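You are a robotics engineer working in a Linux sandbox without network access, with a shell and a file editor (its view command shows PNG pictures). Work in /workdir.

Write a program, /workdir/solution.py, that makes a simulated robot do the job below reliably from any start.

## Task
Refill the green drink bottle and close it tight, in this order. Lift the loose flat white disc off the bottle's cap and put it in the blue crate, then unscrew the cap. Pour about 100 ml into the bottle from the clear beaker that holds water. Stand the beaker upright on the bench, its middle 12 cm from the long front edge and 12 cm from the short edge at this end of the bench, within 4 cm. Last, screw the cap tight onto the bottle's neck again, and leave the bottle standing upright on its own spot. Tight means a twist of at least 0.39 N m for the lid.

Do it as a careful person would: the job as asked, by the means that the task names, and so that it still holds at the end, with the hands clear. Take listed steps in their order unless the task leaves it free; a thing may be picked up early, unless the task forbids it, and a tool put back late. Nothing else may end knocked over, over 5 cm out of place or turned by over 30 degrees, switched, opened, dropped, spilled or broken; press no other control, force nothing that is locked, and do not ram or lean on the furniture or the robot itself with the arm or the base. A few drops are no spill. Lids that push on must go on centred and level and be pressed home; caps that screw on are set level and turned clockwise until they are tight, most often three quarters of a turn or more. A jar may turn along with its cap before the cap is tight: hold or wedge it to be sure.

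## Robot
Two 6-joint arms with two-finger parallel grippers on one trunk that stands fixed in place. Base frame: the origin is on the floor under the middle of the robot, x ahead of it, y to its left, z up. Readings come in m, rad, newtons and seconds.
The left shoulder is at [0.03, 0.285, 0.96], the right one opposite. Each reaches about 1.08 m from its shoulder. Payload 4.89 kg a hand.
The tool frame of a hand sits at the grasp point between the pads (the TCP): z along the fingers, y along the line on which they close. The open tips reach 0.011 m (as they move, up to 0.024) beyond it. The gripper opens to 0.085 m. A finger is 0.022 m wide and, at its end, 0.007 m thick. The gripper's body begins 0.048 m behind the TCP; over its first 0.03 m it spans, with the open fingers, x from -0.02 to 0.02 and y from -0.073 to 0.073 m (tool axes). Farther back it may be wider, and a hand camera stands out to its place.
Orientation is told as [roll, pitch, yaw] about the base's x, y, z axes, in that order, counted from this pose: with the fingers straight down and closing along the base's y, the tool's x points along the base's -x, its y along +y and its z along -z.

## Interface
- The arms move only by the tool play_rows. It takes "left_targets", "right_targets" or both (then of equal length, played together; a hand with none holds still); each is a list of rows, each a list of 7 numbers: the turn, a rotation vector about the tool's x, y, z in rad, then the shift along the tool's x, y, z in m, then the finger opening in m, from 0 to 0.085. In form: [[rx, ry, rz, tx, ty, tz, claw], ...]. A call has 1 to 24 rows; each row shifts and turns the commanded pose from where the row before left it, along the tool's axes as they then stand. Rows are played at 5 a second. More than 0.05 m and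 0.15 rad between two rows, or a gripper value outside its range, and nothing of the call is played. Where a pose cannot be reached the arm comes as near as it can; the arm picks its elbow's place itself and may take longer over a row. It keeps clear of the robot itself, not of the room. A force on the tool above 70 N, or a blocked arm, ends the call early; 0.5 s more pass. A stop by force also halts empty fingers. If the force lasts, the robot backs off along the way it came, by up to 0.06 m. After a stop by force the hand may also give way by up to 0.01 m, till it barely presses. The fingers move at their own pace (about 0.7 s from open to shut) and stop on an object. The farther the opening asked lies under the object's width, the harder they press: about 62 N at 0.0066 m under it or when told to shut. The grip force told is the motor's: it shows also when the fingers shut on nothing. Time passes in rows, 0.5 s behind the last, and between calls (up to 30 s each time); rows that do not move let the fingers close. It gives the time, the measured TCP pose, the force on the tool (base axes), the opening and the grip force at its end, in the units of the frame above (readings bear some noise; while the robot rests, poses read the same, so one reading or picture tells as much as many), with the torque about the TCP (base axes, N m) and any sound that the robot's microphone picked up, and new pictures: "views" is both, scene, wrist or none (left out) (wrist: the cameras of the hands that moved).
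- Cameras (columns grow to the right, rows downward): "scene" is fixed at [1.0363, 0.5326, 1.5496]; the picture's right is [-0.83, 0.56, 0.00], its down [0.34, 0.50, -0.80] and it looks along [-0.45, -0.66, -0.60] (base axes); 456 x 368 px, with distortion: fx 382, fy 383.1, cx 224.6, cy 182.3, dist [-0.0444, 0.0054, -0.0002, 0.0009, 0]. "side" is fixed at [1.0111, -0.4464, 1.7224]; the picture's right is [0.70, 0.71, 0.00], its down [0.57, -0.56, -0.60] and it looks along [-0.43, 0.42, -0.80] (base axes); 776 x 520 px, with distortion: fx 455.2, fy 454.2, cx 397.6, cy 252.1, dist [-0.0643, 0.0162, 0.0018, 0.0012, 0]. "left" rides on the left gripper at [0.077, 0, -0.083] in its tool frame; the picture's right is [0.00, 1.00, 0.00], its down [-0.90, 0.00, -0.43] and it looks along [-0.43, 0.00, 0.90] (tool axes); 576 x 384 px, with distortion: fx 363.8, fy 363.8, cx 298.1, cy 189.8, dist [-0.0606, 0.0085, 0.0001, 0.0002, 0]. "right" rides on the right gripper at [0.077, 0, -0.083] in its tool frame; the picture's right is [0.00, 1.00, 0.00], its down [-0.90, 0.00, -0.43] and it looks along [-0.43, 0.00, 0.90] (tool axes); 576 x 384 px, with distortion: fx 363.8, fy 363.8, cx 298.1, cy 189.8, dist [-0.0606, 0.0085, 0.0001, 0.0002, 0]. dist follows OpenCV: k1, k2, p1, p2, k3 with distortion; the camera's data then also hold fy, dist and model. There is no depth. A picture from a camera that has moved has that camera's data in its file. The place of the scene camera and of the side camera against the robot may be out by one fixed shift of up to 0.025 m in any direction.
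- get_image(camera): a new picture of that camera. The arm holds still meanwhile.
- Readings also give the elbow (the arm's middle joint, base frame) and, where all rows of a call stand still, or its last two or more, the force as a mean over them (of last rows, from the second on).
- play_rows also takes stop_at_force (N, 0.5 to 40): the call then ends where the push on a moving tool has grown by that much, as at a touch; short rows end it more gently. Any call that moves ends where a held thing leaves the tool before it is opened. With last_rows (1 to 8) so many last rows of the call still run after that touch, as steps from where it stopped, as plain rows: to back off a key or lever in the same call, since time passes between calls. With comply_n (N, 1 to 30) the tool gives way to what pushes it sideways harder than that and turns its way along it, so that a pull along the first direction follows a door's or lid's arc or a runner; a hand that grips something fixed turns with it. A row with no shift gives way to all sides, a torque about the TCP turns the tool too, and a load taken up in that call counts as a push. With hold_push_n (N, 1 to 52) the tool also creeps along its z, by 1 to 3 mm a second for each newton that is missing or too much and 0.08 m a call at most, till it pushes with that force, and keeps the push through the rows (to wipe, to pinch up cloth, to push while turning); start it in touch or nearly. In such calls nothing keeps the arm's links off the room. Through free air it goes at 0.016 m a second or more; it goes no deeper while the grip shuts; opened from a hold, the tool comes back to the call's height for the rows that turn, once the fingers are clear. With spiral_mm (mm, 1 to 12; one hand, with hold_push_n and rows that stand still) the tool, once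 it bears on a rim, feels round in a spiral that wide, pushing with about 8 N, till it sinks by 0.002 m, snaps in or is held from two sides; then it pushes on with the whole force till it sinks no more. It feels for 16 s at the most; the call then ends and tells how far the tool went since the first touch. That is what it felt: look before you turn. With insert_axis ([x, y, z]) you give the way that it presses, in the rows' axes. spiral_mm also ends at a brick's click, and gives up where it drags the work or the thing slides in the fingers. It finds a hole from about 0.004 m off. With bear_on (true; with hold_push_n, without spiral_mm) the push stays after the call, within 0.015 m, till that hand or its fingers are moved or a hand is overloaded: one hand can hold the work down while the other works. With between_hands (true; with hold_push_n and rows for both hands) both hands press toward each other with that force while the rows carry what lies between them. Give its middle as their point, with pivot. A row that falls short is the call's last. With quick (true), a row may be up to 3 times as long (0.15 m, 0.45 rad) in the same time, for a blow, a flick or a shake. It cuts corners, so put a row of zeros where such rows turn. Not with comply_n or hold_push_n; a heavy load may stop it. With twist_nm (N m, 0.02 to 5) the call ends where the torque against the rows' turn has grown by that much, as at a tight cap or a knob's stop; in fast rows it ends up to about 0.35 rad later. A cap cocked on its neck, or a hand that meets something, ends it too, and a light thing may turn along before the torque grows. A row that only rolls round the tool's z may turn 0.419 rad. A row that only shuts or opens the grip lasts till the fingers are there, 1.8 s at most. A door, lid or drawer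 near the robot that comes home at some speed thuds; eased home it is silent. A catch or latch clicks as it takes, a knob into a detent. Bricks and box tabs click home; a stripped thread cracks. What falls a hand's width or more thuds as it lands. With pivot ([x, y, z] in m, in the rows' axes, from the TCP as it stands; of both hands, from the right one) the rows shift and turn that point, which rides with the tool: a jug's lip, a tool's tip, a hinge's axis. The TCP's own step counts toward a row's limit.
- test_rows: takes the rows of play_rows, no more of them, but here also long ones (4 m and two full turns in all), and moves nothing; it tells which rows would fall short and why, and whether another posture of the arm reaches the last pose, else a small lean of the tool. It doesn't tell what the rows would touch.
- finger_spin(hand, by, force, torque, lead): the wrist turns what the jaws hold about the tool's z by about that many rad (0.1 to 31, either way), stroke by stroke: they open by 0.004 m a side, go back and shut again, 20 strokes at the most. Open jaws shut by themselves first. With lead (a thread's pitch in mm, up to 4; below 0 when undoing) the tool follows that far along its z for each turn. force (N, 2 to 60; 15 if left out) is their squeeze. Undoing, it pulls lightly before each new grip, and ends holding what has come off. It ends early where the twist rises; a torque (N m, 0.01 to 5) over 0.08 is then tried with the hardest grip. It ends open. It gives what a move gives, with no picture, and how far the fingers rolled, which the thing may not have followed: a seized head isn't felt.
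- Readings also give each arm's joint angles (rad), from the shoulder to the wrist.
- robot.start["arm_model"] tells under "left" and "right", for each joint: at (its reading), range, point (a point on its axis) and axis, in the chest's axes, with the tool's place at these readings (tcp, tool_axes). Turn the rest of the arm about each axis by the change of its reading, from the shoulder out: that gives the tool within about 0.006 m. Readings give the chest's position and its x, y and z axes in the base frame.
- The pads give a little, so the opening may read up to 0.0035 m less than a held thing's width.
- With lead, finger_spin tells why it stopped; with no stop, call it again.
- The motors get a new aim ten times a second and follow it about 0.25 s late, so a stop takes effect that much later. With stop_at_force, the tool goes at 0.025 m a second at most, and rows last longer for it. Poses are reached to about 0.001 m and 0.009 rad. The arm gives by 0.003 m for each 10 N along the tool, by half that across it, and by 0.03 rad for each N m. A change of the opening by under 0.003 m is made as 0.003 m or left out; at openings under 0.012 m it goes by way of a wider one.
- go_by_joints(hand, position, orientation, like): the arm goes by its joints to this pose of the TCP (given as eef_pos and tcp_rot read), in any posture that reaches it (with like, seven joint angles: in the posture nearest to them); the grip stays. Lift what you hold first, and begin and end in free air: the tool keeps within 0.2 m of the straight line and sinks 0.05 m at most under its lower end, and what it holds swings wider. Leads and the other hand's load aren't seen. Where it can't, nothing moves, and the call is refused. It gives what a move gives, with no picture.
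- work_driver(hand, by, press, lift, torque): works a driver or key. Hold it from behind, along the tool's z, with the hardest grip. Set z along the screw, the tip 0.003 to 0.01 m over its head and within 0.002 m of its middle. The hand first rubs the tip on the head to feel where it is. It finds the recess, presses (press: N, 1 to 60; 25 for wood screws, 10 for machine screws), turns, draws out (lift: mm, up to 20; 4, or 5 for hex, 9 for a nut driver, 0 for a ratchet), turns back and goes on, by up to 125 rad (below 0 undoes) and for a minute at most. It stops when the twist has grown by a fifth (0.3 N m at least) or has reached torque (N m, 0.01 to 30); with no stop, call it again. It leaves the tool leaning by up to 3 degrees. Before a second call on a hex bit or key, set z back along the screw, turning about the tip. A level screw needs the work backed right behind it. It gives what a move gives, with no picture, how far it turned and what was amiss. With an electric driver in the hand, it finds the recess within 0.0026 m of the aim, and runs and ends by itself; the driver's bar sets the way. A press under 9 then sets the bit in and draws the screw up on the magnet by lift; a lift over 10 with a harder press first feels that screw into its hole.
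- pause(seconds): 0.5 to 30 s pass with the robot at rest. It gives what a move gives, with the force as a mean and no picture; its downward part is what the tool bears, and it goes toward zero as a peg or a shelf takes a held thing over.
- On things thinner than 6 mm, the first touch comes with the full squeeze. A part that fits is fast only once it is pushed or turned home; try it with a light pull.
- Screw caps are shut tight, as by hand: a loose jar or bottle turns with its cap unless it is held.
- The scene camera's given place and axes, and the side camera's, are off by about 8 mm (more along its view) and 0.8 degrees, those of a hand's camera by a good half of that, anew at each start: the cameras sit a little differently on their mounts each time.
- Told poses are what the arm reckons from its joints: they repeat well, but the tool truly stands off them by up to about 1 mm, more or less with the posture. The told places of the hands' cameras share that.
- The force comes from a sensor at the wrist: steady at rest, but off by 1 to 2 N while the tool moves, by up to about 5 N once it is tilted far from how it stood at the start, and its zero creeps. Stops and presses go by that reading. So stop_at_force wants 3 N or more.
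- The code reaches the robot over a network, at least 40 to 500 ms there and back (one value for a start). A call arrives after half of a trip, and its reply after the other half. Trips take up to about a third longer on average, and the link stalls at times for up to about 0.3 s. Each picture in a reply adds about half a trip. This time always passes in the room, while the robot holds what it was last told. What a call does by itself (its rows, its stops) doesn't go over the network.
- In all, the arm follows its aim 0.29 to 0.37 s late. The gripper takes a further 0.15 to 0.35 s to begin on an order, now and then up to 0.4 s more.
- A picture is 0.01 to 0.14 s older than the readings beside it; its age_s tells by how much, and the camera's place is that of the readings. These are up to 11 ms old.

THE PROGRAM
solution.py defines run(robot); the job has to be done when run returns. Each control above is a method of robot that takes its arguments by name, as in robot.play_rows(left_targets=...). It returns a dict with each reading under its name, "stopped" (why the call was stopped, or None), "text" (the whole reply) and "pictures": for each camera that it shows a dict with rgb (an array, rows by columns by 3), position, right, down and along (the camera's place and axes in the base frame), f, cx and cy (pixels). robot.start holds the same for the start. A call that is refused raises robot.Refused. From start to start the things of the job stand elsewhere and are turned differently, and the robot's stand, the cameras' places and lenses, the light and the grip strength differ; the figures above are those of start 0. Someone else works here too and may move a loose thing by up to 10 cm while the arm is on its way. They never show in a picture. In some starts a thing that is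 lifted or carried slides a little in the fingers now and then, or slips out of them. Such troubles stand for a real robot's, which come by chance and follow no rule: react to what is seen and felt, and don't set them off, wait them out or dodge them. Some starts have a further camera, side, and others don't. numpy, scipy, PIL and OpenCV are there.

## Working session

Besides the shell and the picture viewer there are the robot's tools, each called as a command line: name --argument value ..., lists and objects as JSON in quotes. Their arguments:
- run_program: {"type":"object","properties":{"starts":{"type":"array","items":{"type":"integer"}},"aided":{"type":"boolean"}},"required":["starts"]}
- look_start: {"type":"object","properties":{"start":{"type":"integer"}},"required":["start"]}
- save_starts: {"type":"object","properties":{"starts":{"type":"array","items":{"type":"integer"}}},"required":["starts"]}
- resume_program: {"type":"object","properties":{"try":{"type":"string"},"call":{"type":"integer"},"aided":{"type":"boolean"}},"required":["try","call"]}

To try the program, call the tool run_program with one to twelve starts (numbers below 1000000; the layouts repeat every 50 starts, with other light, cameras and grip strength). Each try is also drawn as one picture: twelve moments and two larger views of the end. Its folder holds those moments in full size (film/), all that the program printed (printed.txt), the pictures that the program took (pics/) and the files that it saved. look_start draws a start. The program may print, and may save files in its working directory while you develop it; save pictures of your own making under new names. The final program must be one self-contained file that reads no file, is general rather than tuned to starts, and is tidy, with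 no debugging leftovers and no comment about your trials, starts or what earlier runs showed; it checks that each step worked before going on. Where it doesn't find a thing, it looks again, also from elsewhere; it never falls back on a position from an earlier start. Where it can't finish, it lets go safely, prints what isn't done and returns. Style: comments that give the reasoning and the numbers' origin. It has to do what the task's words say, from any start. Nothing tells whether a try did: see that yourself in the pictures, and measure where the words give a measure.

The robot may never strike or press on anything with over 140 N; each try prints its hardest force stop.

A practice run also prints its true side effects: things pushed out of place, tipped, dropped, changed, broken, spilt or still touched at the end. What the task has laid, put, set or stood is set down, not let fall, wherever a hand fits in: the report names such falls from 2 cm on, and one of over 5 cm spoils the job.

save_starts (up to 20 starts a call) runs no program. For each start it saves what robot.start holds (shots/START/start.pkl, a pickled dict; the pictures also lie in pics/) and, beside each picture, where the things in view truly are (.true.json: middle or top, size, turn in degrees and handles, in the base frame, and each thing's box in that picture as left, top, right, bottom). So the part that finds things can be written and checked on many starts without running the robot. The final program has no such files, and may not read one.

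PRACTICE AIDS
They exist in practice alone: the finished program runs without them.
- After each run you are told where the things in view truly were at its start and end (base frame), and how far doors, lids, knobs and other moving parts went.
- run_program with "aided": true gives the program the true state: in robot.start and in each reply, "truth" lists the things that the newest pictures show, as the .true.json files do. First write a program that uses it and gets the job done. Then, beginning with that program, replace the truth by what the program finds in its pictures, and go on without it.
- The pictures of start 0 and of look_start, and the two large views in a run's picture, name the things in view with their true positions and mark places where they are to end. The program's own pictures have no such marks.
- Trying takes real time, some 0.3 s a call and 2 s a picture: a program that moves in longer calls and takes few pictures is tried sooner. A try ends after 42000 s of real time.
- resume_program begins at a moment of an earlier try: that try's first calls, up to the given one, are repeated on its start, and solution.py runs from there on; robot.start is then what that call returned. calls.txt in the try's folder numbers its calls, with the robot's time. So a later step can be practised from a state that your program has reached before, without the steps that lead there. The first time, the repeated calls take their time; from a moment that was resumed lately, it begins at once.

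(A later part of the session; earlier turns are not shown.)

View /tmp/ends.png

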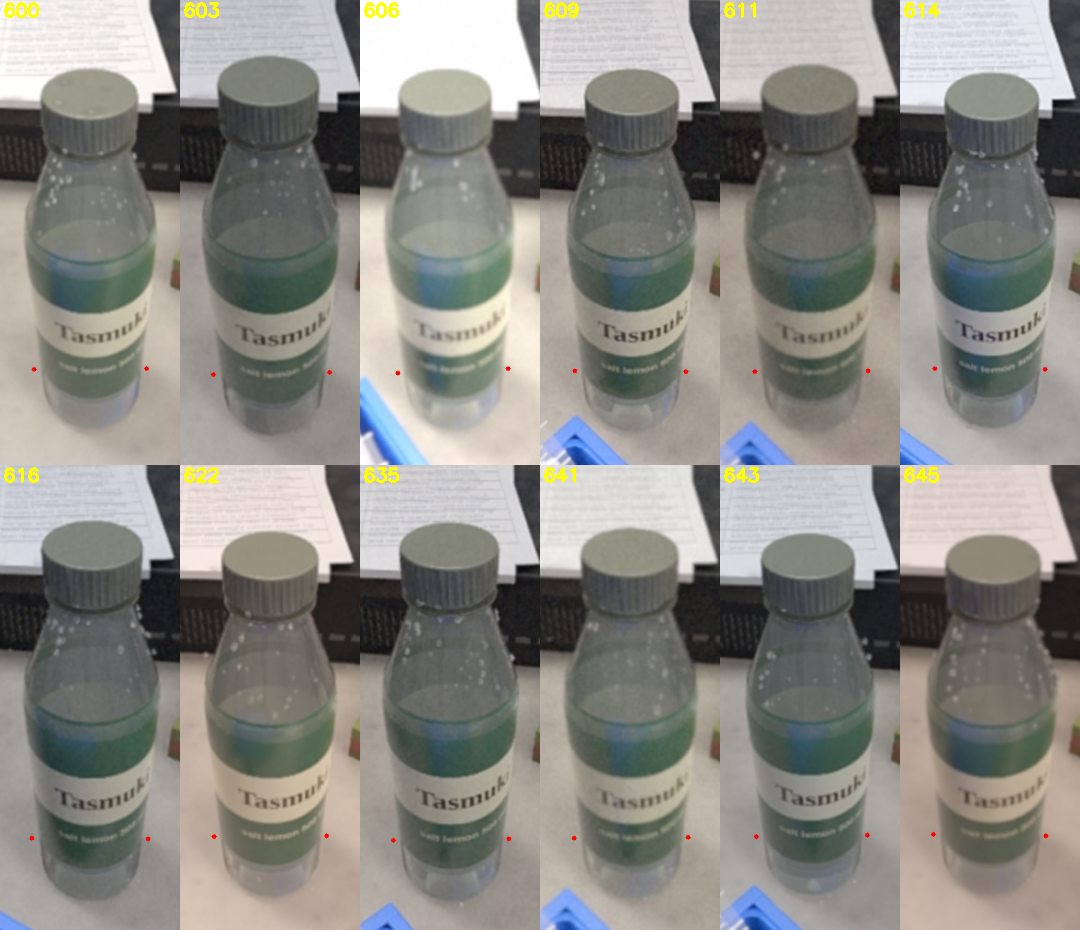

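```bash
cd /workdir && sed -n 1,420p solution.py
```

```text
"""Refills the green drink bottle from the beaker and closes it tight.

The right hand lays the disc in the crate and then holds the bottle in front of the robot. The left
hand unscrews the cap and lays it on the bench, pours, stands the beaker at its goal and screws the
cap on again. All things are found with the hand cameras, and each load is measured in the fingers
before it is used. Lengths are in m, in the base frame unless the tool frame is named.
"""
import copy
import math
from collections import namedtuple

import cv2
import numpy as np
from scipy.optimize import least_squares, minimize
from scipy.spatial.transform import Rotation

X, Y, Z = np.eye(3)
DOWNWARD = np.diag([-1.0, 1.0, -1.0])  # the tool's axes at roll = pitch = yaw = 0


def turn(vector):
    return cv2.Rodrigues(np.asarray(vector, float))[0]


def turn_vector(axes):
    return Rotation.from_matrix(axes).as_rotvec()


def unit(vector):
    return vector / np.linalg.norm(vector, axis=-1, keepdims=True)


def heading(degrees):
    return np.array([math.cos(math.radians(degrees)), math.sin(math.radians(degrees)), 0.0])


def bearing(vector):
    return math.degrees(math.atan2(vector[1], vector[0]))


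def at_height(point, height):
    return np.array([point[0], point[1], height])


def tool_axes(yaw, dip, camera_up=False):
    """Fingers along the heading yaw, dip degrees under the level, closing sideways."""
    along = heading(yaw) * math.cos(math.radians(dip)) - Z * math.sin(math.radians(dip))
    across = heading(yaw - 90 if camera_up else yaw + 90)
    return np.column_stack([np.cross(across, along), across, along])


# ---------------------------------------------------------------------------------------------
# Pictures. Everything is found the same way: the known edges of a thing are projected into the
# picture, tried at many places (search), and then drawn onto the edges seen there (fit).
# ---------------------------------------------------------------------------------------------

BLACK, WHITE = 12, 248  # grey values beyond these are mostly grain, or burnt out
CLEAR_SLOPE = 0.04  # an edge is clear where the brightness changes by this share in a pixel
EDGE_NOISE = 0.4  # pixels


class View:
    """A picture with the lens and the pose of its camera (axes: right, down, along)."""

    def __init__(self, picture, position, axes):
        self.position, self.axes = position, axes
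        self.focal = np.array([picture["f"], picture.get("fy", picture["f"])])
        self.centre = np.array([picture["cx"], picture["cy"]])
        self.distortion = np.array(picture.get("dist", np.zeros(5)), float)
        self.rgb = cv2.GaussianBlur(np.asarray(picture["rgb"], np.float32), (0, 0), 0.6)
        self.blurred_slopes = {}
        self.free = np.ones(self.rgb.shape[:2], np.float32)  # 0 where something is in the way
        self.burnt_out = cv2.erode(np.float32(self.rgb.min(-1) > WHITE), np.ones((3, 3)))

    def placed(self, position, axes):
        """The same picture from another pose."""
        view = copy.copy(self)
        view.position, view.axes = position, axes
        return view

    def redness(self):
        """The same view in greys that tell the tint alone: the redder, the brighter."""
        red, green, blue = np.moveaxis(self.rgb + BLACK, -1, 0)
        view = copy.copy(self)
        view.rgb, view.blurred_slopes = np.dstack([100 * red * red / (green * blue)] * 3), {}
        return view

    def slopes(self, blur):
        """Slopes along columns and rows, scaled so that a step is as strong at any blur. They
        are taken of the logarithm, where an edge is as strong in dim light as in bright light."""
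        if blur not in self.blurred_slopes:
            image = cv2.GaussianBlur(np.log(self.rgb + BLACK), (0, 0), blur)
            scale = math.hypot(blur, 1) / math.hypot(1, 1) / 8
            self.blurred_slopes[blur] = [cv2.Sobel(image, -1, k, 1 - k) * scale for k in (1, 0)]
        return self.blurred_slopes[blur]

    def project(self, points):
        local = (points - self.position) @ self.axes
        flat = np.clip(local[..., :2] / np.maximum(local[..., 2:], 1e-3), -1.5, 1.5)
        x, y = flat[..., 0], flat[..., 1]
        k1, k2, p1, p2, k3 = self.distortion
        r2 = x * x + y * y
        gain = 1 + r2 * (k1 + r2 * (k2 + r2 * k3))
        bent = np.stack([x * gain + 2 * p1 * x * y + p2 * (r2 + 2 * x * x),
                         y * gain + 2 * p2 * x * y + p1 * (r2 + 2 * y * y)], -1)
        return bent * self.focal + self.centre

    def on_level(self, pixel, height):
        """Roughly where a pixel's line of sight meets a level."""
        ray = self.axes @ np.append((pixel - self.centre) / self.focal, 1)
        return self.position + ray * (height - self.position[2]) / ray[2]

    def hide(self, corners):
        """Leaves out of all searches what lies behind the convex body with these corners."""
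        cv2.fillConvexPoly(self.free, cv2.convexHull(self.project(corners).astype(np.int32)), 0)
        return self

    def shows(self, pixels):
        size = np.array(self.rgb.shape[1::-1])
        inside = np.all((pixels >= 3) & (pixels <= size - 4), -1)
        return inside & (sample(self.free, pixels) > 0.5)

    def trace(self, edges):
        """The pixels of edges, and unit steps across them, to their right in the picture."""
        pixels = self.project(edges.points)
        along = unit(self.project(edges.points + 1e-4 * edges.tangents) - pixels + 1e-12)
        return pixels, np.stack([-along[..., 1], along[..., 0]], -1)


def sample(image, pixels):
    grid = pixels.astype(np.float32).reshape(len(pixels), -1, 2)
    values = cv2.remap(image, grid, None, cv2.INTER_LINEAR, borderMode=cv2.BORDER_REPLICATE)
    return values.reshape(pixels.shape[:-1] + image.shape[2:])


# Points on a thing's edges, with their tangents. A sign is 1 where the picture is brighter to the
# edge's right, -1 where it is darker there, and 0 where that depends on the background. A point
# is exposed unless the thing itself hides it.
Edges = namedtuple("Edges", "points tangents signs exposed", defaults=(True,))


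def joined(parts):
    points, tangents, signs, _ = zip(*parts)
    return Edges(np.concatenate(points, -2), np.concatenate(tangents, -2), np.concatenate(signs))


def straight_edge(start, end, count, sign=0):
    points = np.linspace(start, end, count, axis=-2)
    tangents = np.broadcast_to(unit(end - start)[..., None, :], points.shape)
    return Edges(points, tangents, np.full(count, sign))


def contrast(slopes, signs):
    """How well slopes across edges, in three colours, agree with the edges' signs."""
    return np.where(signs == 0, np.sqrt((slopes ** 2).mean(-1)), signs * slopes.mean(-1))


def edge_score(view, edges, full, blur=1):
    """The share of the edges, 0 to 1, that the picture bears out; a slope of full counts as 1."""
    pixels, across = view.trace(edges)
    by_column, by_row = (sample(image, pixels) for image in view.slopes(blur))
    cos, sin = across[..., :1].astype(np.float32), across[..., 1:].astype(np.float32)
    crossing, running = by_column * cos + by_row * sin, by_row * cos - by_column * sin
    # A true edge adds up over neighbouring points and has no slope along itself; clutter has.
    crossing = (crossing[..., :-2, :] + crossing[..., 1:-1, :] + crossing[..., 2:, :]) / 3
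    votes = contrast(crossing, edges.signs[1:-1]) - contrast(running[..., 1:-1, :], 0)
    votes = np.clip(votes / full, -0.5, 1)
    shown = (view.shows(pixels) & edges.exposed)[..., 1:-1]
    return (votes * shown).sum(-1) / np.maximum(shown.sum(-1), 0.6 * shown.shape[-1])


def grid(reaches, steps):
    """All combinations of values within the reaches about zero, one to a row."""
    values = [step * np.arange(-round(reach / step), round(reach / step) + 1) if step else [0.0]
              for reach, step in zip(reaches, steps)]
    return np.stack(np.meshgrid(*values, indexing="ij"), -1).reshape(-1, len(values))


def search(score, reaches, steps, blur, keep=20):
    """The values within the reaches that score(values, blur) rates best. A coarse grid is tried
    on the picture blurred by so many pixels, then ever finer ones round the best so far."""
    candidates, steps = grid(reaches, steps), np.array(steps, float)
    while True:
        scores = np.concatenate([score(candidates[k:k + 1000], max(blur, 1))
                                 for k in range(0, len(candidates), 1000)])
        best = candidates[np.argsort(-scores)[:keep]]
        if blur < 1:
            return best[0]
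        blur, steps = blur / 2, steps / 2
        candidates = np.unique((best[:, None] + grid(steps, steps)).reshape(-1, len(steps))
                               .round(9), axis=0)


def nearest_edges(view, edges, reach):
    """For each point, the strongest edge within reach pixels: its pixel, direction and weight."""
    pixels, across = view.trace(edges)
    along = np.stack([across[:, 1], -across[:, 0]], -1)
    steps = np.arange(-reach - 1.5, reach + 1.51, 0.5)
    profile = np.mean([sample(view.rgb, (pixels + k * along)[:, None]
                              + steps[:, None] * across[:, None]) for k in range(-2, 3)], 0)
    slopes = (profile[:, 4:] - profile[:, :-4]) / (profile.mean(1, keepdims=True) + BLACK) / 2
    strength, steps = contrast(slopes, edges.signs[:, None]), steps[2:-2]
    before, peak, after = strength[:, :-2], strength[:, 1:-1], strength[:, 2:]
    is_peak = (peak >= before) & (peak >= after) & (peak > 0)
    best = np.argmax(is_peak * peak * np.exp(-0.5 * (steps[1:-1] / reach) ** 2), 1)
    before, peak, after, is_peak = (a[np.arange(len(best)), best]
                                    for a in (before, peak, after, is_peak))
    bend = np.minimum(before - 2 * peak + after, -1e-9)
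    offsets = steps[best + 1] + 0.25 * (before - after) / bend  # the top of a parabola
    weights = np.clip(peak / CLEAR_SLOPE, 0, 1) * is_peak * view.shows(pixels) * edges.exposed
    return pixels + (offsets * is_peak)[:, None] * across, across, weights


def fit(model, guess, spread, reaches=(3, 2, 1.5)):
    """Fits the values that model(values), a view and edges, depends on. They keep within about
    spread of zero. Gives them and the share of the shown edges that were found."""
    values, spread = np.array(guess, float), np.array(spread, float)
    for reach in reaches:
        found, across, weights = nearest_edges(*model(values), reach)

        def misses(values):
            view, edges = model(values)
            return ((view.project(edges.points) - found) * across).sum(1)

        values = least_squares(
            lambda v: np.r_[misses(v) * weights / EDGE_NOISE, v / spread],
            values, loss="soft_l1", x_scale=spread).x
    view, edges = model(values)
    pixels = view.project(edges.points)
    shown = view.shows(pixels) & edges.exposed & (sample(view.burnt_out, pixels) < 0.5)
    hits = shown & (np.abs(misses(values)) < 1) & (weights > 0.2)
    return values, hits.sum() / max(shown.sum(), 0.5 * len(shown))


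# A round thing is told by rings about its axis and by the outlines of its walls. A ring's arc
# is counted in degrees from the side that faces the camera. Sign 1: brighter outside. A screen
# is an opaque part of a clear thing.
Ring = namedtuple("Ring", "height radius start end count sign", defaults=(0, 360, 48, 0))
Wall = namedtuple("Wall", "low low_radius high high_radius count sign", defaults=(12, 0))
Screen = namedtuple("Screen", "low high radius")


def behind(screen, points, origin, axis, eye):
    """Whether the screen's near wall lies between points and the eye, 1 cm or more before them."""
    sight = unit(eye - points)
    height, rise = ((points - origin) * axis).sum(-1), (sight * axis).sum(-1)
    # The line of sight leaves the screen's tube where a * way ** 2 + 2 * b * way + c is zero.
    a = 1 - rise ** 2 + 1e-9
    b = ((points - origin) * sight).sum(-1) - height * rise
    c = ((points - origin) ** 2).sum(-1) - height ** 2 - screen.radius ** 2
    way = (np.sqrt(np.maximum(b * b - a * c, 0)) - b) / a
    level = height + way * rise
    return (b * b > a * c) & (way > 0.01) & (screen.low < level) & (level < screen.high)


def round_edges(shape, origin, axis, eye):
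    """The edges of a round thing as seen from eye; origin and axis may hold many poses."""
    origin, axis = (a[..., None, :] for a in np.broadcast_arrays(origin, axis))
    eye_height = ((eye - origin) * axis).sum(-1, keepdims=True)
    towards = eye - origin - eye_height * axis + 1e-9
    eye_distance = np.linalg.norm(towards, axis=-1, keepdims=True)
    front = towards / eye_distance
    side = np.cross(axis, front)
    parts = []
    for part in shape:
        if isinstance(part, Ring):
            angles = np.radians(np.linspace(part.start, part.end, part.count, False))[:, None]
            spokes = np.cos(angles) * front + np.sin(angles) * side
            parts.append(Edges(origin + part.height * axis + part.radius * spokes,
                               np.cross(axis, spokes), np.full(part.count, part.sign)))
        elif isinstance(part, Wall):  # its outline is where the line of sight grazes it
            flare = (part.high_radius - part.low_radius) / (part.high - part.low)
            cos = np.clip((part.low_radius + flare * (eye_height - part.low)) / eye_distance, -1, 1)
            for way in (1, -1):
                spoke = cos * front + way * np.sqrt(1 - cos ** 2) * side
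                ends = [(origin + height * axis + radius * spoke)[..., 0, :] for height, radius
                        in ((part.low, part.low_radius), (part.high, part.high_radius))]
                parts.append(straight_edge(*ends[::way], part.count, part.sign))
    edges = joined(parts)
    hidden = [behind(part, edges.points, origin, axis, eye)
              for part in shape if isinstance(part, Screen)]
    return edges._replace(exposed=~np.any(hidden, 0))


# Where a round thing is: the middle of its foot, its axis, and the share of its edges found.
Place = namedtuple("Place", "foot axis found", defaults=(Z, 0))


def find_round(view, shape, origin, reaches, steps, spread, axes=np.eye(3), level=0, full=0.04,
               doubt=lambda values: 0):
    """Looks for a round thing whose axis runs near the third of the axes and passes origin, level
    above its foot. Reaches, steps and spread hold five values each: the shifts along the axes,
    and the leans towards the first two. Unlikely values lose doubt(values) of their score."""
    def posed(values):
        axis = unit(axes[:, 2] + values[..., 3:] @ axes[:, :2].T)
        return origin + values[..., :3] @ axes.T - level * axis, axis

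    def edges(values):
        return round_edges(shape, *posed(values), view.position)

    def score(values, blur):
        return edge_score(view, edges(values), full, blur) - doubt(values)

    step_in_pixels = max(steps[:3]) * view.focal[0] / np.linalg.norm(origin - view.position)
    guess = search(score, reaches, steps, 2 ** round(math.log2(step_in_pixels / 2.5)))
    values, found = fit(lambda values: (view, edges(values)), guess, spread)
    return Place(*posed(values), found)


# ---------------------------------------------------------------------------------------------
# Hand cameras. A camera sits some millimetres off its told place, more than a cap on a neck
# allows. It always sees its own fingers, though, so its true place is taken from them.
# ---------------------------------------------------------------------------------------------

CAMERA_AT = np.array([0.0769, 0, -0.0835])  # as told, in the tool frame
CAMERA_AXES = turn(Y * -math.asin(0.4302)) @ np.column_stack([Y, -X, Z])
CAMERA_SPREAD = [0.004] * 3 + [0.005] * 3  # m and rad, by the robot's description
# Edges of the fully open finger on the +y side (mm, tool frame): from, to, points, sign.
FINGER_EDGES = [((11.4, 45.1, 7.3), (11.4, 48.6, 7.3), 6, -1),
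                ((11.8, 48.7, 6.8), (11.8, 48.7, -0.2), 8, -1),
                ((-6.0, 42.8, 11.0), (7.0, 42.8, 11.0), 10, -1),
                ((-9.9, 42.3, -17.0), (-9.9, 42.3, 2.8), 14, -1),
                ((11.9, 48.8, -4.0), (11.9, 48.8, -24.4), 10, 1),
                ((12.0, 43.8, -24.4), (12.0, 43.8, 4.8), 14, 1),
                ((11.6, 48.6, -26.9), (11.6, 45.1, -26.9), 6, 1)]


def find_mount(picture):
    """The camera's true place and axes in the tool frame, from a picture of the open fingers."""
    told = View(picture, CAMERA_AT, CAMERA_AXES)
    fingers = joined([straight_edge(np.multiply(start, scale), np.multiply(end, scale), count,
                                    sign * way)
                      for way in (1, -1) for scale in [np.array([1, way, 1]) / 1000]
                      for start, end, count, sign in FINGER_EDGES])
    shift = search(lambda shifts, blur: edge_score(
        told, fingers._replace(points=fingers.points - shifts[:, None]), 0.1, blur),
        [0.014, 0.012, 0.02], [0.002, 0.002, 0.002], blur=2)

    def mount(error):
        return CAMERA_AT + error[:3], turn(error[3:]) @ CAMERA_AXES

    error, found = fit(lambda error: (told.placed(*mount(error)), fingers),
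                       np.r_[shift, 0, 0, 0], CAMERA_SPREAD, reaches=(4, 2.5, 1.5))
    return mount(error) if found > 0.7 else None


def hand_view(picture, mount, gap):
    """A hand camera's picture as a view in the base frame, and (in_tool) in the tool frame."""
    view = View(picture, *mount)
    tip = 0.024 - 0.013 * (gap / 0.085) ** 2  # the tips swing forward as they close
    inner = gap / 2 - 0.001
    for way in (1, -1):
        pad = [(x, y, z) for x in (-0.012, 0.013) for y in (inner, inner + 0.009)
               for z in (tip + 0.001, tip - 0.04)]
        links = [(x, y, z) for x in (-0.012, 0.016) for y, z in (
            (inner + 0.004, tip - 0.022), (inner + 0.018, tip - 0.04), (inner + 0.04, -0.05),
            (0.012 + 0.3 * inner, -0.05), (inner, tip - 0.04))]
        for part in (pad, links):
            view.hide(np.array(part) * [1, way, 1])
    told_axes = np.column_stack([picture["right"], picture["down"], picture["along"]])
    axes = Rotation.from_matrix(told_axes @ CAMERA_AXES.T).as_matrix()
    tcp = np.array(picture["position"]) - axes @ CAMERA_AT
    in_base = view.placed(tcp + axes @ mount[0], axes @ mount[1])
    in_base.in_tool = view
    return in_base


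# ---------------------------------------------------------------------------------------------
# The things. Heights are above a thing's own foot; the sizes were measured in close pictures.
# ---------------------------------------------------------------------------------------------

BENCH = 0.78  # height of the bench top
BOTTLE_HEIGHT = 0.225
CAP_HEIGHT = 0.016
CAP_SEAT = 0.212  # the tight cap's lower edge on the bottle
CAP_TOP_LEVEL = CAP_SEAT + CAP_HEIGHT
BEAKER_HEIGHT = 0.122
CRATE_HALF = np.array([0.1125, 0.15])
CRATE_HEIGHT = 0.10

DISC = [Ring(0.011, 0.038, 0, 360, 44, -1), Ring(0.0107, 0.033, 110, 250, 16, 1),
        Ring(0.0109, 0.0333, -70, 70, 12, 1), Ring(0.004, 0.0073, 0, 360, 12, -1)]
BOTTLE = [Ring(0.1637, 0.030, -60, 60, 10, -1), Ring(0.1288, 0.0323, -65, 65, 14, 1),
          Ring(0.0905, 0.0323, -65, 65, 14, -1), Ring(0.047, 0.0325, -60, 60, 12, 1),
          Wall(0.05, 0.032, 0.15, 0.032, 12), Wall(0.168, 0.0285, 0.196, 0.0187, 6)]
COVERED_BOTTLE = BOTTLE + [ring._replace(height=ring.height + CAP_TOP_LEVEL) for ring in DISC]
CAP = [Ring(0.0150, 0.0187, 80, 280, 28, 1), Ring(0.0155, 0.0184, -70, 70, 16),
       Ring(0.0, 0.0192, -60, 60, 16, 1)]
UPTURNED_CAP = [Ring(0.0017, 0.0165, 120, 240, 20, -1), Ring(0.0156, 0.0164, 100, 260, 20, 1),
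                Ring(0.0148, 0.0188, -60, 60, 16), Ring(0.0, 0.019, -60, 60, 16, 1)]
CAP_TOP = [Ring(0.0155, 0.0184, 0, 360, 48)]
BEAKER = [Ring(0.1205, 0.046, 0, 360, 60), Ring(0.004, 0.0403, -70, 70, 20, 1),
          Wall(0.008, 0.0406, 0.07, 0.042, 16, 1), Wall(0.07, 0.042, 0.11, 0.043, 8, 1)]
GLASS = [Ring(0.114, 0.0395, 0, 360, 48, -1), Ring(0.114, 0.036, 0, 360, 48, 1)]
# Seen from the hand that holds them. The grip squeezes the label's rings slightly out of round.
HELD_LABEL = [Ring(0.1595, 0.0283, -45, 50, 16, -1), Ring(0.148, 0.0298, -45, 45, 12),
              Ring(0.1679, 0.0257, 115, 245, 24), Ring(0.131, 0.0304, 160, 220, 8),
              Ring(0.0503, 0.0303, 150, 210, 14, -1), Ring(0.2074, 0.0177, -45, 35, 16, 1),
              Ring(0.2098, 0.0155, -30, 30, 10), Ring(0.1585, 0.0273, 135, 235, 12),
              Screen(0.05, 0.1595, 0.029)]
HELD_OPEN_BOTTLE = HELD_LABEL + [Ring(0.2099, 0.0173, 80, 280, 16),
                                 Ring(0.2111, 0.0136, 100, 260, 20),
                                 Ring(0.2085, 0.0136, 120, 240, 16, -1)]
CAP_ON_BOTTLE = [Ring(0.2127, 0.0181, -30, 30, 12), Ring(0.2289, 0.019, -35, 45, 12, -1),
                 Ring(0.2131, 0.0187, 30, 75, 8), Ring(0.2131, 0.0187, -70, -25, 8),
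                 Wall(0.216, 0.019, 0.226, 0.019, 8)]
HELD_SHUT_BOTTLE = HELD_LABEL + CAP_ON_BOTTLE + [Screen(0.207, CAP_TOP_LEVEL, 0.018)]
HELD_CAP = [Ring(0.0148, 0.0186, 110, 250, 28), Ring(0.0144, 0.0187, -65, 68, 32, -1),
            Ring(-0.0008, 0.0189, -65, 70, 20)]  # the lower edge is faint against the neck
HELD_BEAKER = [Ring(0.1206, 0.0457, 185, 250, 28, -1), Ring(0.1206, 0.0457, 250, 335, 24),
               Ring(0.1206, 0.0457, -25, 25, 20, -1), Ring(0.1219, 0.0438, -25, 20, 16, -1),
               Ring(0.0036, 0.0403, -70, 70, 20), Wall(0.008, 0.0406, 0.08, 0.0421, 20)]
WATER_RADIUS = 0.0395


def find_standing(view, shape, near, reach, least, taken=lambda feet: 0):
    """The foot of a round thing that stands upright within reach of near, at the same height and
    not on a place that is taken; None if less than the least share of its edges is seen."""
    level = np.mean([part.height for part in shape if isinstance(part, Ring)])
    middle = near + level * Z
```

```bash
cd /workdir && sed -n 420,900p solution.py
```

```text
    middle = near + level * Z
    step = 4 * np.linalg.norm(middle - view.position) / view.focal[0]  # four pixels
    place = find_round(view, shape, middle, [reach, reach, 0, 0, 0], [step, step, 0, 0, 0],
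                       [1, 1, 1e-4, 1e-4, 1e-4], level=level,
                       doubt=lambda values: taken(near + values[:, :3]))
    return place.foot if place.found >= least else None


def find_corner(view):
    """The bench's corner: its front edge runs along -y from there, its short edge along +x."""
    middle = view.on_level(view.centre, BENCH)

    def edges(shift, lengths=(0.2, 0.3)):
        corner = middle + shift @ [X, Y]
        return joined([straight_edge(corner, corner - lengths[0] * Y, 40, -1),
                       straight_edge(corner + lengths[1] * X, corner, 40, -1)])

    def score(shifts, blur):
        # Both edges have to end at the corner.
        beyond = edges(shifts, (-0.1, -0.1))
        return (edge_score(view, edges(shifts), 0.25, blur)
                - 0.5 * edge_score(view, beyond._replace(signs=-beyond.signs), 0.25, blur))

    guess = search(score, [0.45, 0.45], [0.008, 0.008], blur=2)
    shift, found = fit(lambda shift: (view, edges(shift)), guess, [1, 1])
    corner = middle + shift @ [X, Y]
    in_sight = view.shows(view.project(corner + grid([0.02, 0.02, 0], [0.02, 0.02, 0]))).all()
    return corner if found > 0.75 and in_sight else None  # one edge alone makes a half


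class Crate:
    """The crate's place. Its axes are so turned that the half without bags lies towards +y."""

    def __init__(self, x, y, yaw):
        self.middle, self.axes = np.array([x, y, BENCH]), turn(yaw * Z)

    def points(self, shares_x, shares_y, heights):
        local = [(x * CRATE_HALF[0], y * CRATE_HALF[1], z)
                 for x in shares_x for y in shares_y for z in heights]
        return self.middle + np.array(local) @ self.axes.T

    def corners(self):
        return self.points((-1, 1), (-1, 1), (0, CRATE_HEIGHT))

    def distance(self, points):
        """How far points lie outside the walls, on the level; below zero inside."""
        beyond = np.abs((points - self.middle) @ self.axes)[..., :2] - CRATE_HALF
        return np.linalg.norm(np.maximum(beyond, 0), axis=-1) + np.minimum(beyond.max(-1), 0)


def find_crate(view, before=None):
    """Fits the box's outline to that of the largest blue patch; None if they don't agree. Which
    half is free is told by its bare blue floor, or by how the crate was turned before."""
    red, green, blue = np.moveaxis(view.rgb + BLACK, -1, 0)
    is_blue = ((blue > 1.45 * red) & (blue > 1.3 * green)).astype(np.uint8)
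    patches = cv2.findContours(is_blue, cv2.RETR_EXTERNAL, cv2.CHAIN_APPROX_SIMPLE)[0]
    if not patches:
        return None
    hull = cv2.convexHull(max(patches, key=cv2.contourArea))
    seen = cv2.fillConvexPoly(np.zeros_like(is_blue), hull, 1)

    def mismatch(values):
        corners = view.project(Crate(*values).corners())
        drawn = cv2.fillConvexPoly(np.zeros_like(seen),
                                   cv2.convexHull((corners * 16).astype(np.int32)), 1, shift=4)
        return ((drawn != seen) * view.free).sum() / (seen * view.free).sum().clip(1)

    x, y, _ = view.on_level(hull[:, 0].mean(0), BENCH + CRATE_HEIGHT / 2)
    best = min((minimize(mismatch, [x, y, yaw], method="Nelder-Mead", options=dict(
        initial_simplex=[x, y, yaw] + np.vstack([np.zeros(3), np.diag([0.03, 0.03, 0.2])]),
        xatol=1e-3, fatol=1e-3)) for yaw in np.radians([0, 45, 90, 135])), key=lambda r: r.fun)
    both_ways = [Crate(*best.x), Crate(*best.x + [0, 0, math.pi])]
    rim = view.project(both_ways[0].points((-1, 0, 1), (-1, 0, 1), [CRATE_HEIGHT]))
    if best.fun > 0.12 or view.shows(rim).mean() < 0.4:
        return None
    if before is not None:
        return max(both_ways, key=lambda crate: crate.axes[:, 1] @ before.axes[:, 1])
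    halves = [view.project(crate.points(np.linspace(-0.6, 0.6, 5), (0.2, 0.4, 0.6), [0.08]))
              for crate in both_ways]
    if min(view.shows(half).mean() for half in halves) < 0.5:
        return None
    blueness = [sample(blue / red, half)[view.shows(half)].mean() for half in halves]
    return both_ways[np.argmax(blueness)]


def find_water(view, beaker):
    """The water's depth in the upright beaker, by the far edge of its surface; or None. The
    surface may be brighter or darker than what lies behind it, but it is always less red."""
    edge = [Ring(0, WATER_RADIUS, 100, 260, 40, 1)]
    place = find_round(view.redness(), edge, beaker.foot + 0.06 * beaker.axis, [0, 0, 0.04, 0, 0],
                       [0, 0, 0.001, 0, 0], [1e-4, 1e-4, 1, 1e-4, 1e-4], full=0.06)
    return (place.foot - beaker.foot) @ beaker.axis if place.found > 0.55 else None


def cap_lift(view, bottle, least):
    """How far the cap stands above its tight place on the held bottle; None if less than the
    least share of its edges is seen. The bare neck can feign about half of them."""
    cap = find_round(view.in_tool, CAP_ON_BOTTLE, bottle.foot + 0.226 * bottle.axis,
                     [0, 0, 0.006, 0, 0], [0, 0, 0.001, 0, 0], [5e-4, 5e-4, 1, 1e-3, 1e-3],
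                     held_axes(bottle), level=0.22)
    return (cap.foot - bottle.foot) @ bottle.axis if cap.found > least else None


def held_axes(place):
    """Axes for a held thing: square to the closing line, nearly along it, and its own axis."""
    across = unit(np.cross(Y, place.axis))
    return np.column_stack([across, np.cross(place.axis, across), place.axis])


def find_held(view, shape, expected, level):
    """Where a thing gripped at this level sits in the tool frame. It can slide and swivel
    between the pads, but hardly move along the line on which they close."""
    spread = [0.01, 0.0015, 0.01, 0.15, 0.02]

    def find(sag=0, tip=0):
        return find_round(view.in_tool, shape, expected.foot + (level - sag) * expected.axis,
                          [0.014, 0, 0.012, 0.27, 0], [0.002, 0.002, 0.002, 0.03, 0.02], spread,
                          turn(math.radians(tip) * X) @ held_axes(expected), level,
                          doubt=lambda values: 0.06 * np.linalg.norm(values / spread, axis=-1))

    places = [find()]
    if shape is HELD_BEAKER and places[0].found < 0.6:
        # Once only its flared lip is left between the pads, it tips by a degree for each 2 mm.
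        places += [find(0.002 * tip, tip) for tip in range(3, 22, 3)]
    return max(places, key=lambda place: place.found)


# ---------------------------------------------------------------------------------------------
# Arms
# ---------------------------------------------------------------------------------------------

OPEN = 0.085


class Failure(Exception):
    """A step has failed for good."""


class Setback(Failure):
    """A thing has moved, slipped or not been seen; the step may be tried again."""


def aiming(target, yaw, dip, distance, camera_up=False):
    """The tool's pose at which its camera looks at target from this distance."""
    axes = tool_axes(yaw, dip, camera_up)
    return target - axes @ (CAMERA_AT + distance * CAMERA_AXES[:, 2]), axes


class Arm:
    def __init__(self, robot, hand):
        self.robot, self.hand, self.opening = robot, hand, OPEN
        self.read(robot.start)
        self.mount = find_mount(robot.start["pictures"][hand])
        self.other = None  # the other arm, which shares every stop
        self.load = None  # the name of what the hand holds
        self.held = None  # and its place in the tool frame
        self.setbacks = 0  # in the present step

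    def read(self, reply):
        self.position = np.array(reply[self.hand + "_eef_pos"])
        self.axes = Rotation.from_euler("xyz", reply[self.hand + "_tcp_rot"]).as_matrix() @ DOWNWARD
        self.gap = reply[self.hand + "_finger_gap"]
        self.force = np.array(reply[self.hand + "_ft_force"])
        # The last joint's turn about the tool's z; the arms are mirror images.
        self.roll = reply[self.hand + "_joint angles"][-1] * (1 if self.hand == "right" else -1)

    def look(self):
        picture = self.robot.get_image(camera=self.hand)["pictures"][self.hand]
        if self.mount is None and self.opening == OPEN:
            self.mount = find_mount(picture)
        return hand_view(picture, self.mount or (CAMERA_AT, CAMERA_AXES), self.gap)

    def rows(self, poses):
        rows, (position, axes) = [], (self.position, self.axes)
        for next_position, next_axes in poses:
            rows.append([*turn_vector(axes.T @ next_axes).tolist(),
                         *((next_position - position) @ axes).tolist(), self.opening])
            position, axes = next_position, next_axes
        return rows

    def reaches(self, *poses):
        reply = self.robot.test_rows(**{self.hand + "_targets": self.rows(poses)})
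        return "every row is in reach" in reply["text"]

    def play(self, rows, **options):
        """Plays rows; true if the touch or twist asked for in the options has ended them."""
        reply = self.robot.play_rows(**{self.hand + "_targets": rows}, views="none", **options)
        self.read(reply)
        self.other.read(reply)
        reason = reply["stopped"] or ""
        slip = "left the tool" in reason
        for arm in (self, self.other):
            # Fingers that have reached the opening asked have nothing between them.
            if arm.load and (slip and f"{arm.hand} hand" in reason
                             or arm.gap < arm.opening + 0.0005):
                load, arm.load = arm.load, None
                raise Setback(f"the {load} has slipped out of the fingers")
        if slip or reason and not options:
            raise Setback(f"the {self.hand} arm was stopped: {reason}")
        return bool(reason)

    def move(self, position=None, axes=None, step=0.045, swing=0.14, **options):
        """A straight move with soft ends; step (m) and swing (rad) bound a row. True at a touch."""
        position = self.position if position is None else np.array(position, float)
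        axes = self.axes if axes is None else axes

        def way(share=1):
            rotation = turn_vector(self.axes.T @ axes)
            if abs(self.roll + rotation[2]) > math.pi:  # the wrist's stop bars the short way round
                rotation *= 1 - 2 * math.pi / np.linalg.norm(rotation)
            shift, rotation = share * (position - self.position), share * rotation
            count = max(np.linalg.norm(shift) / step, np.linalg.norm(rotation) / swing, 1)
            return shift, rotation, math.ceil(count)

        for calls_left in range(math.ceil(way()[2] / 18), 0, -1):
            shift, rotation, count = way(1 / calls_left)
            if count > 22:
                break
            shares = np.cumsum(np.convolve(np.ones(count), np.ones(min(count, 3))))
            poses = [(self.position + share * shift, self.axes @ turn(share * rotation))
                     for share in shares / shares[-1]]
            if self.play(self.rows(poses), **options):
                return True
        if not self.is_at(position, axes, 0.025, 0.2):
            raise Setback(f"the {self.hand} arm can't reach {position.round(2)}")
        return False

    def is_at(self, position, axes, distance, angle):
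        return (np.linalg.norm(position - self.position) < distance
                and np.linalg.norm(turn_vector(self.axes.T @ axes)) < angle)

    def place(self, position, axes, **pace):
        """A move, and a correction for what a loaded arm falls short by."""
        self.move(position, axes, **pace)
        if np.linalg.norm(position - self.position) > 0.0007:
            self.move(position, axes, **pace)

    def move_near(self, position, axes, **pace):
        """A move to a pose that may be too far; the arm then draws in by as much as it must."""
        goals = [position - draw * X for draw in (0, 0.02, 0.04, 0.08, 0.15)]
        self.move(next((goal for goal in goals if self.reaches((goal, axes))), goals[-1]), axes,
                  **pace)

    def rise(self, height, step=0.03):
        if self.position[2] < height:
            self.move_near(at_height(self.position, height), self.axes, step=step)

    def feel(self, position, force=8):
        """A slow move that ends at a touch; true if there was one."""
        return self.move(position, step=0.005, stop_at_force=force)

    def grip(self, opening):
        self.opening = opening
        self.play(self.rows([(self.position, self.axes)] * 2))

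    def take(self, load, foot, opening, widths):
        """Shuts on the upright thing at foot, and checks that the gap lies between the widths."""
        self.grip(opening)
        if not widths[0] < self.gap < widths[1]:
            raise Setback(f"the fingers have missed the {load}")
        self.load = load
        self.held = Place((foot - self.position) @ self.axes, Z @ self.axes)

    def release(self, opening):
        self.load = None
        self.grip(opening)

    def measure(self, shape, level):
        """Looks how the load sits in the fingers now; gives the view in which it was seen. A load
        that has slid far shows few of its edges; then two looks have to agree."""
        feet = []
        for _ in range(4):
            view = self.look()
            place = find_held(view, shape, self.held, level)
            agrees = any(np.linalg.norm(place.foot - foot) < 0.003 for foot in feet)
            if place.found > (0.25 if agrees else 0.5):
                self.held = place
                return view
            feet.append(place.foot)
            self.move(self.position + 0.01 * Z, step=0.01)  # for another background
        raise Failure(f"the {self.load} isn't seen in the fingers")

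    def settle(self, pose, shape, level, **pace):
        """Goes to pose(), which depends on how the load sits. A load may slide as it is carried,
        so it is measured there, until no more correction is needed."""
        for _ in range(5):
            self.place(*pose(), **pace)
            self.measure(shape, level)
            if self.is_at(*pose(), 0.002, 0.02):
                return

    def load_at(self, level):
        """The point on the load's axis at this level above its foot."""
        return self.position + self.axes @ (self.held.foot + level * self.held.axis)

    def carrying(self, level, point, axes, axis=Z):
        """The pose, close to axes, that brings the load's point at this level to point and sets
        the load's axis along axis."""
        now = axes @ self.held.axis
        axes = turn(unit(np.cross(now, axis) + 1e-12) * math.acos(min(now @ axis, 1))) @ axes
        return point - axes @ (self.held.foot + level * self.held.axis), axes


# ---------------------------------------------------------------------------------------------
# Pouring. A degree of tilt frees about 10 ml, so the amount is set by the tilt, from the level
# seen in the beaker, and then checked on that level. A slow trickle would cling to the wall and
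# miss the mouth, so the water goes in one short stroke that runs ahead of the level.
# ---------------------------------------------------------------------------------------------

AMOUNT = 100  # ml
BEAKER_FLOOR = 0.004
LIP_RADIUS = 0.046
NECK_RADIUS = 0.015
POUR_LEAN = 12  # degrees: the bottle leans towards the beaker, so the lip can come close
POUR_HEAD = 6  # degrees past the first overflow: the stream leaves the lip, and fits the mouth
POUR_LAG = 3.5  # degrees past the final level, as the water needs time to run off
POUR_RATE = 12.5  # ml for each row: what the lip passes at that head
LIP_BEYOND = 0.0063  # the lip stands past the mouth's middle, as the stream bends back under it
LIP_HEIGHT = 0.006  # over the mouth: three times what the two measured places may be off by


def volume_at(tilt):
    """The ml that the beaker keeps at this tilt (degrees), summed over slices across it."""
    offsets = np.linspace(-WATER_RADIUS, WATER_RADIUS, 201)
    depths = BEAKER_HEIGHT - BEAKER_FLOOR - (offsets + WATER_RADIUS) * math.tan(math.radians(tilt))
    widths = 2 * np.sqrt(np.maximum(WATER_RADIUS ** 2 - offsets ** 2, 0))
    return 1e6 * (np.maximum(depths, 0) * widths).sum() * (offsets[1] - offsets[0])


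def tilt_for(volume):
    """The tilt at which this many ml reach the lip."""
    tilts = np.linspace(88, 0, 177)
    return np.interp(volume, [volume_at(tilt) for tilt in tilts], tilts)


# ---------------------------------------------------------------------------------------------
# The job. The bottle's spot is out of the left hand's reach, so the right hand holds the bottle
# in front of the robot while the left hand works the cap and the beaker.
# ---------------------------------------------------------------------------------------------

MOUTH = np.array([0.58, 0.10, 1.15])  # both hands reach it, and the bottle clears the crate
BOTTLE_YAW, BOTTLE_DIP = 35, 18  # from the right shoulder outward, the wrist above the crate
BOTTLE_AXES = tool_axes(BOTTLE_YAW, BOTTLE_DIP, camera_up=True)
WRIST_OVER = [0.1, 0.4, 0, 1.8, 0.6, -1.2, 0]  # a posture for that, with the wrist's bend reversed
BOTTLE_GRIP = 0.142  # on the label, just under the shoulder
CAP_GRIP = 0.022  # the TCP above the cap's lower edge: the fingertips end level with it
CAP_WIDTHS = (0.034, 0.041)
CAP_STROKE = 1.68  # rad; in a wider arc the left fingers would brush the right hand's camera
THREAD_LEAD = 0.004 / math.tau  # m for each rad
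ARMS_GIVE = 0.0005  # m for each N between the hands, both arms and the right wrist together
AROUND_CAP, AROUND_WALL = 0.055, 0.035  # openings that leave 8 and 15 mm on either side
PINCH_SIDE = -50  # the left hand pours square to the right one, so that they don't meet
PINCH_LEVEL = 0.11
LEFT_SHOULDER = np.array([0.03, 0.285, BENCH])  # seen from above
LEFT_REACH = 0.76  # from there, with the fingers down, up to the height of the beaker's lift
# The outline of a hand with its fingers down: the camera, the knuckles, the back and the fingers.
HAND_OUTLINE = np.array([(x, way * y, 0) for way in (1, -1) for x, y in (
    (0.1, 0.03), (0.02, 0.07), (-0.02, 0.07), (-0.045, 0.01), (0, 0.02))])
LEFT_REST = np.array([0.45, 0.30, 1.22]), tool_axes(0, 90)
RIGHT_REST = np.array([0.54, -0.22, 1.08])
BY_MOUTH = 0.04 * heading(BOTTLE_YAW + 90) - 0.1 * heading(BOTTLE_YAW)  # a way round the beaker


def look_for(name, arm, stations, find):
    """Looks from one pose after another until find makes something of the view. After a setback
    it begins at another of them, so as not to be misled by the same view twice."""
    first = arm.setbacks % len(stations)
    for pose in stations[first:] + stations[:first]:
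        arm.move(*pose)
        found = find(arm.look())
        if found is not None:
            return found
    raise Failure(f"the {name} is nowhere to be seen")


def close_in(name, arm, shape, foot, grasp, offsets, least=0.55):
    """Goes in to the pose grasp(foot) by way of the offsets from it, and looks at each of them,
    since somebody may move the thing meanwhile. Gives the foot as last seen."""
    for offset in offsets:
        position, axes = grasp(foot)
        arm.move(position + offset, axes, step=0.035)
        seen = find_standing(arm.look(), shape, foot, 0.02, least)
        if seen is None or np.linalg.norm(seen - foot) > 0.015:
            raise Setback(f"the {name} isn't where it was seen")
        foot = seen
    position, axes = grasp(foot)
    arm.move(position + offsets[-1], axes)
    if arm.feel(position):
        raise Setback(f"the hand has touched something on its way to the {name}")
    return foot


def set_down(arm, foot, axes, force, opening):
    """Stands the load upright at foot; it is let go only once the bench is felt. A cap that has
    slid up between the pads leaves the fingertips to feel it, and is eased down from there."""
    position, axes = arm.carrying(0, foot, axes)
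    position[2] = max(position[2], BENCH + CAP_GRIP)
    arm.place(position + 0.02 * Z, axes, step=0.025)
    if not arm.feel(position - 0.015 * Z, force) or arm.position[2] > position[2] + 0.008:
        raise Setback(f"the {arm.load} hasn't met the bench where it should")
    arm.release(arm.gap + 0.006)
    arm.grip(opening)


def back_off(arm):
    """Opens an empty hand and draws it back; lifts a loaded one."""
    if arm.load is None:
        arm.grip(min(arm.gap + 0.016, OPEN))  # a finger may still be inside the beaker
        arm.move(arm.position - 0.07 * arm.axes[:, 2] + 0.01 * Z, step=0.02)
        arm.grip(OPEN)
    arm.rise(1.1)


def repeat(step, arm, times=5):
    """Takes a step of this arm up again after a setback."""
    arm.setbacks = 0
    while True:
        try:
            return step()
        except Setback as setback:
            arm.setbacks += 1
            if arm.setbacks == times:
                raise Failure(setback) from None
            print(f"Trying again: {setback}.")
            back_off(arm)


def cap_axes(way):
    """The left hand's axes at the start of a stroke on the cap; way is 1 for a clockwise one."""
    return tool_axes(BOTTLE_YAW + way * math.degrees(CAP_STROKE) / 2, 90)


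def pinch_axes(side):
    """One finger inside the beaker's wall and one outside, on the side with this heading. The
    hand leans out by 6 degrees, since the pads lie on the wall and on its flared lip."""
    return turn(np.cross(Z, heading(side)) * math.radians(6)) @ tool_axes(side + 90, 90)


def pinch(foot, side):
    """The pose for that pinch on the beaker at foot."""
    return foot + 0.0412 * heading(side) + (BEAKER_HEIGHT - 0.006) * Z, pinch_axes(side)


def leaning(degrees):
    """The turn that leans an upright thing towards the side from which the beaker pours."""
    return turn(np.cross(Z, heading(PINCH_SIDE)) * math.radians(degrees))


class Job:
    def __init__(self, robot):
        self.robot = robot
        self.left, self.right = Arm(robot, "left"), Arm(robot, "right")
        self.left.other, self.right.other = self.right, self.left
        self.corner = self.crate = self.glass = None
        self.bottle = self.beaker = None  # their feet, as last seen standing
        self.cap = None  # its foot, while it lies where it was laid
        self.spot = None  # the bottle's own, from which it was first taken
        self.seat = None  # the cap's foot while it is on the held bottle
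        self.shape = HELD_SHUT_BOTTLE  # what the held bottle looks like at present
        self.water = None  # ml in the beaker
        self.poured = 0  # ml that have left it over the bottle's mouth

    # ----- the bench

    def above(self, arm):
        """Poses from which a hand sees this end of the bench."""
        middle = np.array([0.72, 0.14 if arm is self.left else -0.12, BENCH])
        return [aiming(middle + [x, y, 0], 0, 90, distance) for x, y, distance in (
            (0, 0, 0.57), (-0.08, 0.08, 0.57), (0.12, 0.06, 0.52), (0.1, -0.08, 0.57))]

    def bare(self, view):
        return view.hide(self.crate.corners())

    def survey(self):
        self.crate = look_for("crate", self.right, self.above(self.right), find_crate)
        self.right.move([0.5, -0.3, 1.25])
        middle, by_corner, *others = self.above(self.left)
        self.corner = look_for("bench's corner", self.left, [by_corner, middle, *others],
                               lambda view: find_corner(self.bare(view)))
        self.locate_beaker()
        self.left.move(*LEFT_REST)
```

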